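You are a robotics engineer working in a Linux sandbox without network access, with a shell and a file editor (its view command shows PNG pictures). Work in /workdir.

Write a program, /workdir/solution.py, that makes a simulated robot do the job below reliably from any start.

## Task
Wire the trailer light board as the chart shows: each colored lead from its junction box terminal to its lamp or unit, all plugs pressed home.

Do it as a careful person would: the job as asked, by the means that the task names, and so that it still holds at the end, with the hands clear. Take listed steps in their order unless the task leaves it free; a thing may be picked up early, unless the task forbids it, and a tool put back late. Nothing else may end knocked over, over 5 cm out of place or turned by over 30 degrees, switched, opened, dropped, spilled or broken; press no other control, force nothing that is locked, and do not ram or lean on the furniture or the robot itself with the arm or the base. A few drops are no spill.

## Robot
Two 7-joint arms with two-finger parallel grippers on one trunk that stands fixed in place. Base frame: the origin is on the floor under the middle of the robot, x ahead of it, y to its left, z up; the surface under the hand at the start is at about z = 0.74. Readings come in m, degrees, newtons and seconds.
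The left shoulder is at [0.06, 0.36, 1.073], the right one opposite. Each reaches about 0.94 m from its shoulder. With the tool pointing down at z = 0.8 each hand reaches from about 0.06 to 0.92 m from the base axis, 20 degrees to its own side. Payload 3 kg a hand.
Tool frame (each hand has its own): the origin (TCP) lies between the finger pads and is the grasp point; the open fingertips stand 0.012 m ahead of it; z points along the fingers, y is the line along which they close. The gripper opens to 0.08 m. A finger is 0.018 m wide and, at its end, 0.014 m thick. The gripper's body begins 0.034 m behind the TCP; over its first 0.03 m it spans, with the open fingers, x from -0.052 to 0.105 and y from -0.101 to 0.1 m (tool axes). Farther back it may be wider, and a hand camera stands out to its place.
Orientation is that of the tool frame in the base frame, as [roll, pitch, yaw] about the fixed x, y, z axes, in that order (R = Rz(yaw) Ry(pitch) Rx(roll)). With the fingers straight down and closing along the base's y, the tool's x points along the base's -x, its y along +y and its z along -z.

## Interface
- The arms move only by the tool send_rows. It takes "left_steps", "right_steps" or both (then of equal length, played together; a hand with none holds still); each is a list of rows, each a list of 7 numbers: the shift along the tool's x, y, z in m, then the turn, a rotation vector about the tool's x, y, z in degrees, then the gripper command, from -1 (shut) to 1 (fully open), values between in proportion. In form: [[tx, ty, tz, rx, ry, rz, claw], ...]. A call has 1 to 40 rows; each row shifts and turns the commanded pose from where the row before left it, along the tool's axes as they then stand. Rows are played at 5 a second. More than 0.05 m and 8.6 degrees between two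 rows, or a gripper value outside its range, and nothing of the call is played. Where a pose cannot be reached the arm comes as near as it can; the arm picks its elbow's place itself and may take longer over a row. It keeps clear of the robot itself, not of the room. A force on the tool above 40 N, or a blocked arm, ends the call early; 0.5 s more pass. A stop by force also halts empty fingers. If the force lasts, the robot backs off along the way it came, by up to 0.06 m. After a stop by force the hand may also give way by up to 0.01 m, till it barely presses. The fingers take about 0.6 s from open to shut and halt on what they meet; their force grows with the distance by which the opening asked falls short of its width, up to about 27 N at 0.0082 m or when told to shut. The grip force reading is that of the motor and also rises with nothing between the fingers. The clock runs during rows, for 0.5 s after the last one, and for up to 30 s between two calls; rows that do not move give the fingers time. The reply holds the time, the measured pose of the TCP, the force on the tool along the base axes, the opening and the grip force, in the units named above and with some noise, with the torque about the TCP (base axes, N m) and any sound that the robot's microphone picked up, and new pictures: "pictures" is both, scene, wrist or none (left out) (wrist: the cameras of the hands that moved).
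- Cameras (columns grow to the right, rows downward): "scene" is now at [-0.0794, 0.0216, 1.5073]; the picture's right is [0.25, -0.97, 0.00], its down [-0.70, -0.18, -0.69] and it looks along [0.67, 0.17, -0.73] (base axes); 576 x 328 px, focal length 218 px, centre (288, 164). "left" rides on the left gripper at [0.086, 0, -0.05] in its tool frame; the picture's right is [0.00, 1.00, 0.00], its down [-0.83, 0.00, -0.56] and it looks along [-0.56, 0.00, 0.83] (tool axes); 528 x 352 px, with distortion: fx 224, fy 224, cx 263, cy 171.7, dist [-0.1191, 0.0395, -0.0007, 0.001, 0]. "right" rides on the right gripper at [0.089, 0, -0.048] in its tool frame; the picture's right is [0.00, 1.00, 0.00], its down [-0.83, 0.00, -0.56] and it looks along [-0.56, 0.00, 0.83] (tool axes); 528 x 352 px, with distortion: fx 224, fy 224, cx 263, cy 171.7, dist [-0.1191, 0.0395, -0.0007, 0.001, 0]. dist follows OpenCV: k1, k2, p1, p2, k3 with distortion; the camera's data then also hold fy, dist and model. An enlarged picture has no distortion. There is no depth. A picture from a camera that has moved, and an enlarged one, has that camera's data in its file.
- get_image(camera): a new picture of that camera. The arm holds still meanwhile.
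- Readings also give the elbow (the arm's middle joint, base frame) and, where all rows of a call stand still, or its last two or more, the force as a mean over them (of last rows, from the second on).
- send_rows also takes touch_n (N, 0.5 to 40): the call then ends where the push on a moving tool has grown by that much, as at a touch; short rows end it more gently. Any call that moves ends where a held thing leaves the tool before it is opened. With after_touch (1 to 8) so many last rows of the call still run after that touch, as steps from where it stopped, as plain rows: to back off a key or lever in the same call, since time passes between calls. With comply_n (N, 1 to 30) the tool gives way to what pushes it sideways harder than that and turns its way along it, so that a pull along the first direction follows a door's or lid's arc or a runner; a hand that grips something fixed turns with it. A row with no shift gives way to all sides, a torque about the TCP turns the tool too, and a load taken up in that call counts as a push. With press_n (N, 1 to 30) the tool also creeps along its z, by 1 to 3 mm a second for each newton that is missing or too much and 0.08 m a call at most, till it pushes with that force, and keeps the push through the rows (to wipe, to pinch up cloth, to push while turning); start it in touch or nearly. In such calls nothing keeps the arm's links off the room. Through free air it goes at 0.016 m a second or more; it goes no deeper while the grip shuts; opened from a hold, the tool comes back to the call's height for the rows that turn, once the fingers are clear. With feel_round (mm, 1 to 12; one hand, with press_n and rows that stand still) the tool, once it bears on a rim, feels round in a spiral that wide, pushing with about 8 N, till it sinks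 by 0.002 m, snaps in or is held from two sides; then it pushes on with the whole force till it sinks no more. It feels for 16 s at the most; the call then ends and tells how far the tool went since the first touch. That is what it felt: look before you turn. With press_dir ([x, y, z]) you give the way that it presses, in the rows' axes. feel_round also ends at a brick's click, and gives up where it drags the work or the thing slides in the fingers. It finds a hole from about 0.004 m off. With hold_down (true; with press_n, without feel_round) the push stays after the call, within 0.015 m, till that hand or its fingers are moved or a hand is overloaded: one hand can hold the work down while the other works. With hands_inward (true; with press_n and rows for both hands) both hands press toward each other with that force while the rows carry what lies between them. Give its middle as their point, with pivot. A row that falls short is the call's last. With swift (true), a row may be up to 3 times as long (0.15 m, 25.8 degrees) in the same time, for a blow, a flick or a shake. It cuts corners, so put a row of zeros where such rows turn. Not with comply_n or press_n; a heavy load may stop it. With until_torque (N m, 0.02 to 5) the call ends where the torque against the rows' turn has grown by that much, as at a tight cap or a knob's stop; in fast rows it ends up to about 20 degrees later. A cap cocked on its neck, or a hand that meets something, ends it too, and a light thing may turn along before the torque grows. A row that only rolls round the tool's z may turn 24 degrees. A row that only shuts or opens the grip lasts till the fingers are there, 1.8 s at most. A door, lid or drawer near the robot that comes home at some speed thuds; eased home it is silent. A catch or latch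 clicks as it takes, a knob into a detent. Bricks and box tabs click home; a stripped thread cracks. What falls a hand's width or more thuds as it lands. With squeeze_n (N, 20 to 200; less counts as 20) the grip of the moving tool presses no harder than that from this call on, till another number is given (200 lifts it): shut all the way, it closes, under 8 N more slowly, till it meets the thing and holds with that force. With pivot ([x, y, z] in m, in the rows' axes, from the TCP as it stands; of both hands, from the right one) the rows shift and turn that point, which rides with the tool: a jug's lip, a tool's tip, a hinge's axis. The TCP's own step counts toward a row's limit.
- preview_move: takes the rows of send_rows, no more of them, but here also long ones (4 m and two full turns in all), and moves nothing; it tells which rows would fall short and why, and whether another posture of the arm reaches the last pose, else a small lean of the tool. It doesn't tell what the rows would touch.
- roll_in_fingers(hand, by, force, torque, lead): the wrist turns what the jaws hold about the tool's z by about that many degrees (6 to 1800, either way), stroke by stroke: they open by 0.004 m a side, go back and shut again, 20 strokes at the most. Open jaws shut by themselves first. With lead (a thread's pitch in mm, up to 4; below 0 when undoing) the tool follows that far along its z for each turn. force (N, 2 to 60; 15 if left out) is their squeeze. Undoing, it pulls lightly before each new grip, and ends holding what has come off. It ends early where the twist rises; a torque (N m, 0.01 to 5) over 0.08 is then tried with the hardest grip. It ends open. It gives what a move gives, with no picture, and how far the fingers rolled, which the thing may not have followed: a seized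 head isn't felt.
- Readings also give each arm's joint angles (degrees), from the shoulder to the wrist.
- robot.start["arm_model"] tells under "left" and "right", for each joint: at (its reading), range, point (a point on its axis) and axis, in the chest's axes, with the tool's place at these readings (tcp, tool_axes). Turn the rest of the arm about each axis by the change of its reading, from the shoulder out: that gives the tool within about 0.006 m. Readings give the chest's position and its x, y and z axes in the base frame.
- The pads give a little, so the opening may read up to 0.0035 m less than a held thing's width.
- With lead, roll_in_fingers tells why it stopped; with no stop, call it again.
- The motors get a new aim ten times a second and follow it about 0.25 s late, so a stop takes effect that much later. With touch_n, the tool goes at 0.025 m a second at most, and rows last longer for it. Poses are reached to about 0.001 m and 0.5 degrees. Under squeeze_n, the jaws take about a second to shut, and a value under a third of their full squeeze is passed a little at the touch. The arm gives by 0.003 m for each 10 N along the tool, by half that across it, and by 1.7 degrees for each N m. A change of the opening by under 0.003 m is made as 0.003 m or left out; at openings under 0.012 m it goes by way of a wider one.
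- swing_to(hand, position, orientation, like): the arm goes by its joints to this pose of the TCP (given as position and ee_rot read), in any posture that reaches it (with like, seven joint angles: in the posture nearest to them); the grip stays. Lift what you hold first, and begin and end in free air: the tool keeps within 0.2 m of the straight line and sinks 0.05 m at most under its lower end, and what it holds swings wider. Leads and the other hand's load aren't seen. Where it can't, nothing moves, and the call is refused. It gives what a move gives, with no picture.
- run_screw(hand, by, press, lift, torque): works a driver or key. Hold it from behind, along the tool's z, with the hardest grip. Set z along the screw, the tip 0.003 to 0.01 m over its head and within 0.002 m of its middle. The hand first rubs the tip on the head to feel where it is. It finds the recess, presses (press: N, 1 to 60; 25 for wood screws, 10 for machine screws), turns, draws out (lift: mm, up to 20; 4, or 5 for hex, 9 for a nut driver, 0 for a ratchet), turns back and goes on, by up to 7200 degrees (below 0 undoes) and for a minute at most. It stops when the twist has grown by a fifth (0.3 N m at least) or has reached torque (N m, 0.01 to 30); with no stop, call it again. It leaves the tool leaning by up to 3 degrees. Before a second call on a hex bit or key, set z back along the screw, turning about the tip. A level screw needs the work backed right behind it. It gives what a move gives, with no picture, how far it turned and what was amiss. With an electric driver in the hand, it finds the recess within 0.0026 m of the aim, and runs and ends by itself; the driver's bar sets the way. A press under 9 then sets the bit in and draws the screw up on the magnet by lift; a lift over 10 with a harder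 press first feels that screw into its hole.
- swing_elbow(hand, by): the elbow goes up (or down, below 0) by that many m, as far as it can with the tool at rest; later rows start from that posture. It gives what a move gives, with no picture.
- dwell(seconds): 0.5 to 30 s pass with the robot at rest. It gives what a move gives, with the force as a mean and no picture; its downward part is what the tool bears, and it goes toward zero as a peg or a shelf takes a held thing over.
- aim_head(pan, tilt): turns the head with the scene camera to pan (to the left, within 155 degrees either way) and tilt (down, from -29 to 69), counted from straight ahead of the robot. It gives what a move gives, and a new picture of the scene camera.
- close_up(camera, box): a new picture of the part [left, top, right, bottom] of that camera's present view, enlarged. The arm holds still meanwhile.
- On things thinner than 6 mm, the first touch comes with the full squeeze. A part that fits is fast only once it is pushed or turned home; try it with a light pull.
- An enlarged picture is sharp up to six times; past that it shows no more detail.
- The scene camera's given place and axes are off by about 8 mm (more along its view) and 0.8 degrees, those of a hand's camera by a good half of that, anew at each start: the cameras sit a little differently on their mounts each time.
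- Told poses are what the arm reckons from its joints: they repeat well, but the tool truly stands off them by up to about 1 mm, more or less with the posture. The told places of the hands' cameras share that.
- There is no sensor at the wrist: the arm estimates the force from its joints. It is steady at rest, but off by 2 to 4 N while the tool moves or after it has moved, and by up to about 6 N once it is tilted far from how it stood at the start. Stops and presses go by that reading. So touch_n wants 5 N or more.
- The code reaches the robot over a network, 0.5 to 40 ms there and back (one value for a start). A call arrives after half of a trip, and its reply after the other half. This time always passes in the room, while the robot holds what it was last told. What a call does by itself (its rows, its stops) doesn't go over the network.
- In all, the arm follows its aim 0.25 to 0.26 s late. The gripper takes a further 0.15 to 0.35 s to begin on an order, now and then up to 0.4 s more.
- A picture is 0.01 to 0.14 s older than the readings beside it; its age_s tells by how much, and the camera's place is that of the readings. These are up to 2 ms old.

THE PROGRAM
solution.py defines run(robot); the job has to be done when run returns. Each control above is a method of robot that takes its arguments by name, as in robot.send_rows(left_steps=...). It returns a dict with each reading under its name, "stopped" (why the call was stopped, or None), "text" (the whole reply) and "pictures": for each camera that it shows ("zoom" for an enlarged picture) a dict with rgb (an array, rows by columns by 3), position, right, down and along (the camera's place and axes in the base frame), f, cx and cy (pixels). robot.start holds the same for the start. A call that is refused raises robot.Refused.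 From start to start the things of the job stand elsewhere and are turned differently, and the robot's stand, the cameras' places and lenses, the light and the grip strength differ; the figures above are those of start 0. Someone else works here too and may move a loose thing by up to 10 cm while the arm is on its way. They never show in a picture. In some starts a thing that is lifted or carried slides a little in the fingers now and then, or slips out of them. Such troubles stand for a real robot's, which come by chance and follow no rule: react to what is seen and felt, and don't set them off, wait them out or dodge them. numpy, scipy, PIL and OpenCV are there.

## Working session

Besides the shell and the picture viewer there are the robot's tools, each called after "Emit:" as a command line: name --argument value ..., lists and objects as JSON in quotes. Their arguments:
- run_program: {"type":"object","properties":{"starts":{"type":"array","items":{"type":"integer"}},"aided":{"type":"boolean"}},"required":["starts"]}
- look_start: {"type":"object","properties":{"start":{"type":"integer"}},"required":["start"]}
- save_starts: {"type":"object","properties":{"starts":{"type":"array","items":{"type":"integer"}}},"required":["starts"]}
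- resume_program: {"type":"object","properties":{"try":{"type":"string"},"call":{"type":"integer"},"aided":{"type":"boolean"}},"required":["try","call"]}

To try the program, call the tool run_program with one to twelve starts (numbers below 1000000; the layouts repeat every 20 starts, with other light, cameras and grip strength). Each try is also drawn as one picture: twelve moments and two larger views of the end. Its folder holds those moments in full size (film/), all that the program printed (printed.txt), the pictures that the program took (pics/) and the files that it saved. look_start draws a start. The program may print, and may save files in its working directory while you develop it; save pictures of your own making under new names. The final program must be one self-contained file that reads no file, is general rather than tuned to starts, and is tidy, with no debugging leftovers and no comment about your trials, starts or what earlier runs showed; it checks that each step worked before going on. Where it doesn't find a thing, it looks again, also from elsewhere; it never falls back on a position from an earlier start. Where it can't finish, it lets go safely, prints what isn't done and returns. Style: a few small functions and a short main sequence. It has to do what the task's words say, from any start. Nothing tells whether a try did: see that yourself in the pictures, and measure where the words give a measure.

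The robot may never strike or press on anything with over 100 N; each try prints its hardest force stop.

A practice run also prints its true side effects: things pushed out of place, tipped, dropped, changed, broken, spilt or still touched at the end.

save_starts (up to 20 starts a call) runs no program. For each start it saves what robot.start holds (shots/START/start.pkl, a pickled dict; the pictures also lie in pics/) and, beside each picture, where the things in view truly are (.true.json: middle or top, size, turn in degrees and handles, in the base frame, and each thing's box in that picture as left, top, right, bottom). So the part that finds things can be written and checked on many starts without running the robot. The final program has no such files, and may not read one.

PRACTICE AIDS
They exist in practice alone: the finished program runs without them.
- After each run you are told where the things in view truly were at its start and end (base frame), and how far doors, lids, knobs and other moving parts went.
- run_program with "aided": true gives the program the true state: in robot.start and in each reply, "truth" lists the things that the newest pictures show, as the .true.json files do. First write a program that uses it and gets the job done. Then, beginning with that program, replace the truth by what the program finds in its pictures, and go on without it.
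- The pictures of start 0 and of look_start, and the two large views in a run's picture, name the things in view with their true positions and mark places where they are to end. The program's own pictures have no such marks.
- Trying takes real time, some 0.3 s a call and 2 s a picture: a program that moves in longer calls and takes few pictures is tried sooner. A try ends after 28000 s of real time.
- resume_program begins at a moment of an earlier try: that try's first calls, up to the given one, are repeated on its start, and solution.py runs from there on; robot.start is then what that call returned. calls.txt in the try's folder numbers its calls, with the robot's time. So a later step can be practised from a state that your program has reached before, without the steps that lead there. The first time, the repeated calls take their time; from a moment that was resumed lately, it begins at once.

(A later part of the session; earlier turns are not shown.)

Emit:
run_program --starts '[80,81,97]' --aided true

```text
start 80: the program ran to its end; ended at 642 s after 308 calls; force stops 0; side effects: none; picture: runs/022_start80/film.png
truly, at the start (base frame, m): yellow lead middle [0.65, -0.148, 0.743]; yellow plug middle [0.653, -0.017, 0.747], turned 2.0 degrees; yellow plug middle [0.647, -0.278, 0.747], turned 175.0 degrees; white lead middle [0.493, 0.504, 0.743]; white plug middle [0.486, 0.635, 0.747], turned 4.0 degrees; white plug middle [0.499, 0.373, 0.747], turned -178.0 degrees; blue lead middle [0.525, -0.095, 0.743]; blue plug middle [0.496, 0.032, 0.747], turned 16.0 degrees; blue plug middle [0.555, -0.222, 0.747], turned -170.0 degrees; brown lead middle [0.734, 0.503, 0.743]; brown plug middle [0.732, 0.633, 0.747], turned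 1.0 degrees; brown plug middle [0.734, 0.372, 0.747], turned 180.0 degrees; purple lead middle [0.739, -0.164, 0.743]; purple plug middle [0.762, -0.035, 0.747], turned -7.0 degrees; purple plug middle [0.717, -0.293, 0.747], turned 167.0 degrees; green lead middle [0.633, 0.559, 0.743]
truly, at the end (base frame, m): yellow lead middle [0.65, -0.148, 0.743]; yellow plug middle [0.653, -0.017, 0.747], turned 2.0 degrees; yellow plug middle [0.647, -0.278, 0.747], turned 175.0 degrees; white lead middle [0.493, 0.504, 0.743]; white plug middle [0.486, 0.635, 0.747], turned 4.0 degrees; white plug middle [0.499, 0.373, 0.747], turned -178.0 degrees; blue lead middle [0.525, -0.096, 0.743]; blue plug middle [0.497, 0.032, 0.747], turned 17.0 degrees; blue plug middle [0.555, -0.223, 0.747], turned -171.0 degrees; brown lead middle [0.69, 0.206, 0.853]; brown plug middle [0.655, 0.16, 0.797], turned -6.0 degrees; brown plug middle [0.73, 0.204, 0.797], turned 45.0 degrees; purple lead middle [0.739, -0.164, 0.743]; purple plug middle [0.762, -0.035, 0.747], turned -7.0 degrees; purple plug middle [0.717, -0.293, 0.747], turned 167.0 degrees; green lead middle [0.633, 0.559, 0.743]
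264 #130 INJECT drop lamp left
269 #133 the plug did not go home in LICENSE LAMP
312 #152 POP
642 #307 br:l +++ cpu 66

start 81: the program ran to its end; ended at 570 s after 270 calls; force stops 0; side effects: none; picture: runs/022_start81/film.png
truly, at the start (base frame, m): yellow lead middle [0.515, -0.341, 0.743]; yellow plug middle [0.525, -0.211, 0.747], turned -2.0 degrees; yellow plug middle [0.504, -0.472, 0.747], turned 172.0 degrees; white lead middle [0.562, 0.306, 0.743]; white plug middle [0.547, 0.436, 0.747], turned 7.0 degrees; white plug middle [0.576, 0.176, 0.747], turned -174.0 degrees; blue lead middle [0.56, -0.357, 0.743]; blue plug middle [0.568, -0.227, 0.747], turned 0.0 degrees; blue plug middle [0.552, -0.488, 0.747], turned 174.0 degrees; brown lead middle [0.766, 0.251, 0.743]; brown plug middle [0.72, 0.373, 0.747], turned 21.0 degrees; brown plug middle [0.81, 0.128, 0.747], turned -161.0 degrees; purple lead middle [0.78, -0.379, 0.743]; purple plug middle [0.752, -0.251, 0.747], turned 15.0 degrees; purple plug middle [0.808, -0.506, 0.747], turned -171.0 degrees; green lead middle [0.637, 0.354, 0.743]
truly, at the end (base frame, m): yellow lead middle [0.515, -0.341, 0.743]; yellow plug middle [0.525, -0.211, 0.747], turned -2.0 degrees; yellow plug middle [0.504, -0.472, 0.747], turned 172.0 degrees; white lead middle [0.562, 0.306, 0.743]; white plug middle [0.547, 0.436, 0.747], turned 7.0 degrees; white plug middle [0.576, 0.176, 0.747], turned -174.0 degrees; blue lead middle [0.56, -0.357, 0.743]; blue plug middle [0.568, -0.227, 0.747], turned 0.0 degrees; blue plug middle [0.552, -0.488, 0.747], turned 174.0 degrees; brown lead middle [0.697, 0.009, 0.828]; brown plug middle [0.655, -0.04, 0.796], turned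 -62.0 degrees; brown plug middle [0.73, 0.005, 0.796], turned -67.0 degrees; purple lead middle [0.78, -0.379, 0.743]; purple plug middle [0.752, -0.251, 0.747], turned 15.0 degrees; purple plug middle [0.808, -0.506, 0.747], turned -171.0 degrees; green lead middle [0.637, 0.354, 0.743]
182 #90 INJECT drop lamp right
188 #93 the plug did not go home in LICENSE LAMP
232 #112 POP
570 #269 br:l +++ cpu 52

start 97: the program ran to its end; ended at 898 s after 433 calls; force stops 0; side effects: none; picture: runs/022_start97/film.png
truly, at the start (base frame, m): yellow lead middle [0.737, -0.236, 0.743]; yellow plug middle [0.74, -0.106, 0.747], turned 2.0 degrees; yellow plug middle [0.734, -0.367, 0.747], turned 175.0 degrees; white lead middle [0.614, 0.473, 0.743]; white plug middle [0.66, 0.595, 0.747], turned -20.0 degrees; white plug middle [0.568, 0.35, 0.747], turned 158.0 degrees; blue lead middle [0.666, -0.225, 0.743]; blue plug middle [0.686, -0.096, 0.747], turned -6.0 degrees; blue plug middle [0.646, -0.355, 0.747], turned 169.0 degrees; brown lead middle [0.815, 0.494, 0.743]; brown plug middle [0.792, 0.623, 0.747], turned 11.0 degrees; brown plug middle [0.838, 0.365, 0.747], turned -171.0 degrees; purple lead middle [0.844, -0.212, 0.743]; purple plug middle [0.846, -0.081, 0.747], turned 2.0 degrees; purple plug middle [0.842, -0.343, 0.747], turned 176.0 degrees; green lead middle [0.718, 0.5, 0.743]
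truly, at the end (base frame, m): yellow lead middle [0.737, -0.236, 0.743]; yellow plug middle [0.74, -0.106, 0.747], turned 2.0 degrees; yellow plug middle [0.734, -0.367, 0.747], turned 175.0 degrees; white lead middle [0.614, 0.473, 0.743]; white plug middle [0.66, 0.595, 0.747], turned -20.0 degrees; white plug middle [0.568, 0.35, 0.747], turned 158.0 degrees; blue lead middle [0.666, -0.225, 0.743]; blue plug middle [0.686, -0.096, 0.747], turned -6.0 degrees; blue plug middle [0.646, -0.355, 0.747], turned 169.0 degrees; brown lead middle [0.79, 0.155, 0.852]; brown plug middle [0.754, 0.11, 0.798], turned 16.0 degrees; brown plug middle [0.83, 0.154, 0.798], turned 41.0 degrees; purple lead middle [0.844, -0.212, 0.743]; purple plug middle [0.846, -0.081, 0.747], turned 2.0 degrees; purple plug middle [0.842, -0.343, 0.747], turned 176.0 degrees; green lead middle [0.718, 0.5, 0.743]
268 #128 INJECT drop lamp left
273 #131 the plug did not go home in LICENSE LAMP
316 #150 POP
423 #194 the free brown plug lies askew
898 #432 br:l ++------+ cpu 97
```

```bash
cd /workdir; ls runs | tail -20; cat src/x_p1.py; cat src/x_fault.py
```

```text
019_start46
019_start50
019_start53
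019_start54
019_start55
019_start57
019_start58
019_start61
020_start67
020_start68
020_start69
020_start72
020_start75
020_start76
020_start77
020_start79
021_start72
022_start80
022_start81
022_start97
def plan(r): return ['lamp']
_u=unwired
def unwired(p): return [] if ST.get('done') else _u(p)

# ---------------- fault injection (development only) ----------------
FAULTS='hoist top lay carryI carryG after1 lamp slide1 slide2 pop'.split()
F=dict(plan=[],now=None,seen=set(),rng=None,n=0)
def drop(arm):
    say('INJECT drop',F['now'],arm.name); F['now']=None
    arm.grip(0.03); arm.grip(0)
_w2=wire
def wire(g,colour,plugged):
    F['now']=F['plan'].pop() if colour not in F['seen'] and F['plan'] else None; F['seen'].add(colour); F['n']=0
    _w2(g,colour,plugged)
_h2=hoist
def hoist(arm):
    if F['now']=='hoist':
        arm.shift(F['rng'].uniform(0.08,0.28)*UP,step=0.02); drop(arm); raise Trouble('slipped')
    _h2(arm)
    if F['now']=='top': drop(arm); raise Trouble('slipped')
_l2=lay
def lay(arm,tilt):
    if F['now']=='lay': drop(arm); raise Trouble('slipped')
    _l2(arm,tilt)
_c2=carry
def carry(g,s):
    _c2(g,s)
    if F['now']=='carryI': drop(g.other); raise Trouble('slipped')
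    if F['now']=='carryG': drop(g); raise Trouble('slipped')
_ho2=hand_over
def hand_over(g,place):
    global LEAN,INSERTER_TIP
    F['n']+=1
    if F['now']=='after1' and F['n']==2: drop(g)
    if F['now']=='slide%d'%F['n']:
        keep=LEAN,INSERTER_TIP; r=F['rng']; d=np.array([r.uniform(-4,4),0,r.uniform(0,4)])/1000; a=r.uniform(-7,7)
        say('INJECT slide',d*1000,'%.1f deg'%a); F['now']=None
        LEAN=LEAN+a; INSERTER_TIP=turn('y',a).apply(INSERTER_TIP)+d
        try: _ho2(g,place)
        finally: LEAN,INSERTER_TIP=keep
        g.other.tip=INSERTER_TIP
    else: _ho2(g,place)
_i2=insert
def insert(arm,name,yaw,plugged):
    if F['now']=='lamp' and yaw==0: drop(arm)
    _i2(arm,name,yaw,plugged)
    if F['now']=='pop' and yaw==0: say('INJECT pop'); F['now']=None; arm.pops+=1
_r2=run
def run(robot):
    F['rng']=r=np.random.default_rng(int(np.sum(robot.start['pictures']['scene']['rgb'],dtype=np.int64)))
    F['plan']=plan(r)
    _r2(robot)
```

```bash
cd /workdir; cat src/a_motion.py src/b_see.py
```

```text
"""Wires the trailer light board.

A plug lies flat but has to go in upright, so one hand (the giver) picks it up by its sides
and passes it to the other (the inserter), which takes it from behind and presses it home.
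"""
from contextlib import suppress
from itertools import product

import cv2
import numpy as np
from scipy import ndimage
from scipy.optimize import least_squares, minimize
from scipy.spatial.transform import Rotation

AHEAD, LEFT, UP = np.eye(3)
DOWN = Rotation.from_euler("y", 180, degrees=True)


class Trouble(Exception):
    """A step did not work."""


def unit(v):
    return np.asarray(v, float) / np.linalg.norm(v)


def turn(axis, degrees):
    return Rotation.from_euler(axis, degrees, degrees=True)


def facing(yaw, tilt=0):
    """Fingers down. At yaw 0 the camera is on the robot's side; a tilt above 0 raises it."""
    return turn("z", yaw) * DOWN * turn("y", tilt)


def frame(z, x):
    z = unit(z)
    x = unit(x - (x @ z) * z)
    return Rotation.from_matrix(np.c_[x, np.cross(z, x), z])


class Arm:
    def __init__(self, robot, readings, name):
        self.robot, self.readings, self.name = robot, readings, name
        self.side = 1 if name == "left" else -1
        self.shoulder = np.array([0.06, 0.36 * self.side, 1.073])
        self.outward = -90 * self.side
        self.gap, self.camera_offset, self.pops = 0.08, np.zeros(6), 0
        self.other = self.board = self.tip = None

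    def read(self, what):
        return np.array(self.readings[f"{self.name}_{what}"])

    @property
    def pose(self):
        return self.read("position"), Rotation.from_euler("xyz", self.read("ee_rot"), degrees=True)

    @property
    def holds(self):
        return self.gap == 0 and 0.0105 < self.read("opening") < 0.0155

    def stretch(self, p, rot):
        """How far upper arm and forearm have to span for a pose."""
        z = rot.apply(UP)
        wrist = p - 0.207 * z - self.shoulder
        return np.hypot(wrist @ z, np.linalg.norm(np.cross(wrist, z)) - 0.088)

    def angles(self, rot):
        """An orientation as a lean and a yaw within the wrist's range, to be blended."""
        q = (rot * DOWN.inv()).as_quat()
        middle = -65 * self.side
        yaw = (np.degrees(2 * np.arctan2(q[2], q[3])) - middle + 180) % 360 - 180 + middle
        return np.r_[(rot * DOWN.inv() * turn("z", -yaw)).as_rotvec(degrees=True), yaw]

    def count(self, start, end, step):
        swing = np.linalg.norm(self.angles(end[1]) - self.angles(start[1]))
        return int(np.ceil(max(1, np.linalg.norm(end[0] - start[0]) / step, swing / 7)))

    def rows(self, start, end, count):
        (p, rot), rows = start, []
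        for t in np.arange(1, count + 1) / count:
            a = (1 - t) * self.angles(start[1]) + t * self.angles(end[1])
            q, to = (1 - t) * start[0] + t * end[0], Rotation.from_rotvec(a[:3], degrees=True) * facing(a[3])
            rows.append(np.r_[rot.inv().apply(q - p), (rot.inv() * to).as_rotvec(degrees=True),
                              self.gap / 0.04 - 1].tolist())
            p, rot = q, to
        return rows

    def go(self, *poses, gap=None, **options):
        self.gap = self.gap if gap is None else gap
        move({self: poses}, **options)

    def shift(self, by, **options):
        p, rot = self.pose
        self.go((p + by, rot), **options)

    def grip(self, gap):
        self.go(gap=gap, rest=4)

    def park(self):
        """Returns to a place high at the arm's own side, in its plain posture."""
        place = np.array([0.42, 0.5 * self.side, 1.05])
        self.go((place, facing(0)), loose=True)
        with suppress(self.robot.Refused):
            self.readings.update(self.robot.swing_to(hand=self.name, position=place.tolist(),
                                                     orientation=[180, 0, 180], like=[0, -20, 0, 140, 0, 30, 0]))


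def move(routes, step=0.04, rest=0, loose=False, **options):
    """Takes one or both arms through their poses, in step with each other. Loose moves may fall short."""
    arms = list(routes)
    at, rows = {arm: arm.pose for arm in arms}, {arm: [] for arm in arms}
    for poses in zip(*routes.values()):
        count = max(arm.count(at[arm], pose, step) for arm, pose in zip(arms, poses))
        for arm, pose in zip(arms, poses):
            rows[arm] += arm.rows(at[arm], pose, count)
            at[arm] = pose
    for arm in arms:
        rows[arm] += [[0, 0, 0, 0, 0, 0, arm.gap / 0.04 - 1]] * rest
    for first in range(0, len(rows[arms[0]]), 40):
        steps = {f"{arm.name}_steps": rows[arm][first:first + 40] for arm in arms}
        reply = arms[0].robot.send_rows(**steps, **options)
        arms[0].readings.update(reply)
        arms[0].pops += "pop" in reply["text"]
        if reply["stopped"] and not ("snap" in reply["text"] or "pop" in reply["text"]):  # these come with a jolt
            raise Trouble(f"a move was stopped: {reply['stopped']}")
    for arm in arms:
        if not loose and np.linalg.norm(arm.pose[0] - at[arm][0]) > 0.015:
            raise Trouble(f"the {arm.name} hand fell short of its place")


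# The board: socket tops in its own frame, and the chart as (terminal, lamp or unit) for each lead.
SOCKETS = {
    "LEFT": (0, 0.105), "GROUND": (0, 0.063), "BRAKE": (0, 0.021),
    "TAIL": (0, -0.021), "BACKUP": (0, -0.063), "RIGHT": (0, -0.105),
    "LEFT LAMP": (0.075, 0.124), "LICENSE LAMP": (0.075, 0.024), "RIGHT LAMP": (0.075, -0.076),
    "BRAKE BOX": (-0.079, 0.124), "GROUND BLOCK": (-0.079, 0.024), "BACKUP LAMP": (-0.079, -0.076),
}
CHART = {
    "brown": ("TAIL", "LICENSE LAMP"), "green": ("RIGHT", "RIGHT LAMP"), "yellow": ("LEFT", "LEFT LAMP"),
    "purple": ("BACKUP", "BACKUP LAMP"), "white": ("GROUND", "GROUND BLOCK"), "blue": ("BRAKE", "BRAKE BOX"),
}
BOARD_HEIGHT = 0.042
CAMERA_PLACE, CAMERA_AXES = np.array([0.087, 0, -0.049]), np.array([[0, 1, 0], [-0.827, 0, -0.562], [-0.562, 0, 0.827]])


class View:
    """A picture without distortion, its camera corrected by an offset (shift, rotation vector)."""

    def __init__(self, picture, offset=np.zeros(6)):
        self.picture, self.rgb = picture, np.float32(picture["rgb"])
        axes = np.array([picture["right"], picture["down"], picture["along"]])
        self.position = picture["position"] + offset[:3] @ axes
        self.axes = Rotation.from_rotvec(offset[3:]).as_matrix() @ axes

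    def project(self, points):
        q = (points - self.position) @ self.axes.T
        return q[..., :2] / q[..., 2:] * self.picture["f"] + [self.picture["cx"], self.picture["cy"]]

    def sample(self, points):
        uv = np.float32(self.project(points))
        return cv2.remap(self.rgb, uv, None, cv2.INTER_LINEAR, borderValue=(np.nan,) * 3)


def grid(centre, half, pitch):
    """Points of a level square; rows run along x and columns along y."""
    ticks = np.arange(-round(half / pitch), round(half / pitch) + 1) * pitch
    return centre + ticks[:, None, None] * AHEAD + ticks[None, :, None] * LEFT


def look(arm, point, radius):
    """An enlarged picture of what lies within the radius of the point, by the hand's camera."""
    p, rot = arm.pose
    q = CAMERA_AXES @ (rot.inv().apply(point - p) - CAMERA_PLACE)
    size, xy = np.array([528, 352]), q[:2] / q[2]
    half = size * np.clip(224 * radius / q[2] / 352, 0.1, 0.5)
    middle = np.clip(size / 2 + 224 * xy / (1 + 0.1 * xy @ xy), half, size - half)
    box = np.r_[middle - half, middle + half].round().astype(int).tolist()
    return View(arm.robot.close_up(camera=arm.name, box=box)["pictures"]["zoom"], arm.camera_offset)


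def aim_camera(arm, target, rot, distance):
    place = target - rot.apply(CAMERA_PLACE + distance * CAMERA_AXES[2])
    arm.go((place, rot), rest=2, loose=True)


def spot_board(view):
    """The board's rough place in a wide view: a patch of its outline that is cooler than the wood round it."""
    points = grid(np.array([0.65, 0.1, 0.782]), 0.5, 0.004)
    rgb = view.sample(points)
    warmth = (rgb[..., 0] - rgb[..., 2]) / (rgb.sum(2) + 30)
    x, y, _ = grid(np.zeros(3), 0.172, 0.004).transpose(2, 0, 1)
    wood = ~((abs(y) < 0.14) & (x < 0.095) & (x > -0.14) & ~((abs(y) < 0.05) & (x < -0.058)))
    fit = cv2.matchTemplate(np.nan_to_num(warmth, nan=np.nanmedian(warmth)), np.float32(wood[:-10]),
                            cv2.TM_CCOEFF_NORMED)
    row, column = np.unravel_index(fit.argmax(), fit.shape)
    return points[row + 43, column + 43]


def find_holes(view, centre, half):
    """Places near the centre, at its height, that look like a socket: a dark hole in a bright ring."""
    points = grid(centre, half, 0.0004)
    grey = np.nan_to_num(view.sample(points).min(2))
    radius = np.linalg.norm(grid(np.zeros(3), 0.0052, 0.0004), axis=2)
    ring, hole = np.exp(-((radius - 0.0034) / 0.0006) ** 2), 1 / (1 + np.exp((radius - 0.0028) / 0.0002))
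    fit = np.pad(np.max([cv2.matchTemplate(grey, np.float32(ring * brightness - hole), cv2.TM_CCOEFF_NORMED)
                         for brightness in (0.3, 1.5, 6)], axis=0), 13)
    found = []
    for r, c in np.argwhere((fit == ndimage.maximum_filter(fit, 15)) & (fit > 0.68)):
        nudge = [(a - d) / (a - 2 * b + d) / 2 for a, b, d in (fit[r - 1:r + 2, c], fit[r, c - 1:c + 2])]
        found.append(points[r, c] + 0.0004 * np.r_[nudge, 0])
    return np.reshape(found, (-1, 3))


def socket_places(board):
    """All sockets of a board given as x, y, z and yaw."""
    return board[:3] + turn("z", board[3]).apply([(*xy, 0) for xy in SOCKETS.values()])


class Board:
    """The board's sockets, the height of a plug that lies on the table, and the x of a free strip in front."""

    def __init__(self, pose):
        self.middle, self.sockets = pose[:3], dict(zip(SOCKETS, socket_places(pose)))
        self.level, self.strip = pose[2] - BOARD_HEIGHT + 0.007, pose[0] - 0.255


def match_sockets(holes, board):
    """Pairs (socket number, hole) for the placing of the board, near the given one, that explains most holes."""
    best = []
    for yaw in range(-30, 31, 2):
        gaps = holes[None] - socket_places(np.r_[board[:3], board[3] + yaw])[:, None]
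        for shift in gaps[np.linalg.norm(gaps, axis=2) < 0.1]:
            pairs = np.argwhere(np.linalg.norm(gaps - shift, axis=2) < 0.006)
            if len(pairs) > len(best):
                best = [(number, holes[hole]) for number, hole in pairs]
    return best if len(best) >= 7 else []


def survey(arm, board):
    """Views the sockets from several sides, to measure the board's pose and the offset of the hand's camera."""
    sightings = []
    for yaw, tilt, distance in ((0, 0, 0.27), (-0.4, -10, 0.27), (0.2, -22, 0.27), (0.5, 12, 0.25), (1, 0, 0.23)):
        centre = board[:3] - 0.01 * AHEAD
        aim_camera(arm, centre, facing(yaw * arm.outward, tilt), distance)
        view = look(arm, centre, 0.125)
        pairs = match_sockets(find_holes(view, centre, 0.2), board)
        if pairs:
            numbers, holes = [n for n, _ in pairs], np.array([hole for _, hole in pairs])
            sightings.append((view.picture, numbers, view.project(holes)))
            board = board + np.r_[np.mean(holes - socket_places(board)[numbers], axis=0), 0]
    if len(sightings) < 3:
        raise Trouble("the board's sockets were not found")

    def misses(x):
        return np.concatenate([(View(picture, x[4:]).project(socket_places(x[:4])[numbers]) - seen).ravel()
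                               for picture, numbers, seen in sightings] + [x[4:7] * 50])

    fit = least_squares(misses, np.r_[board, arm.camera_offset], loss="soft_l1", f_scale=0.3, x_scale="jac")
    arm.board, arm.camera_offset = Board(fit.x[:4]), fit.x[4:]
```

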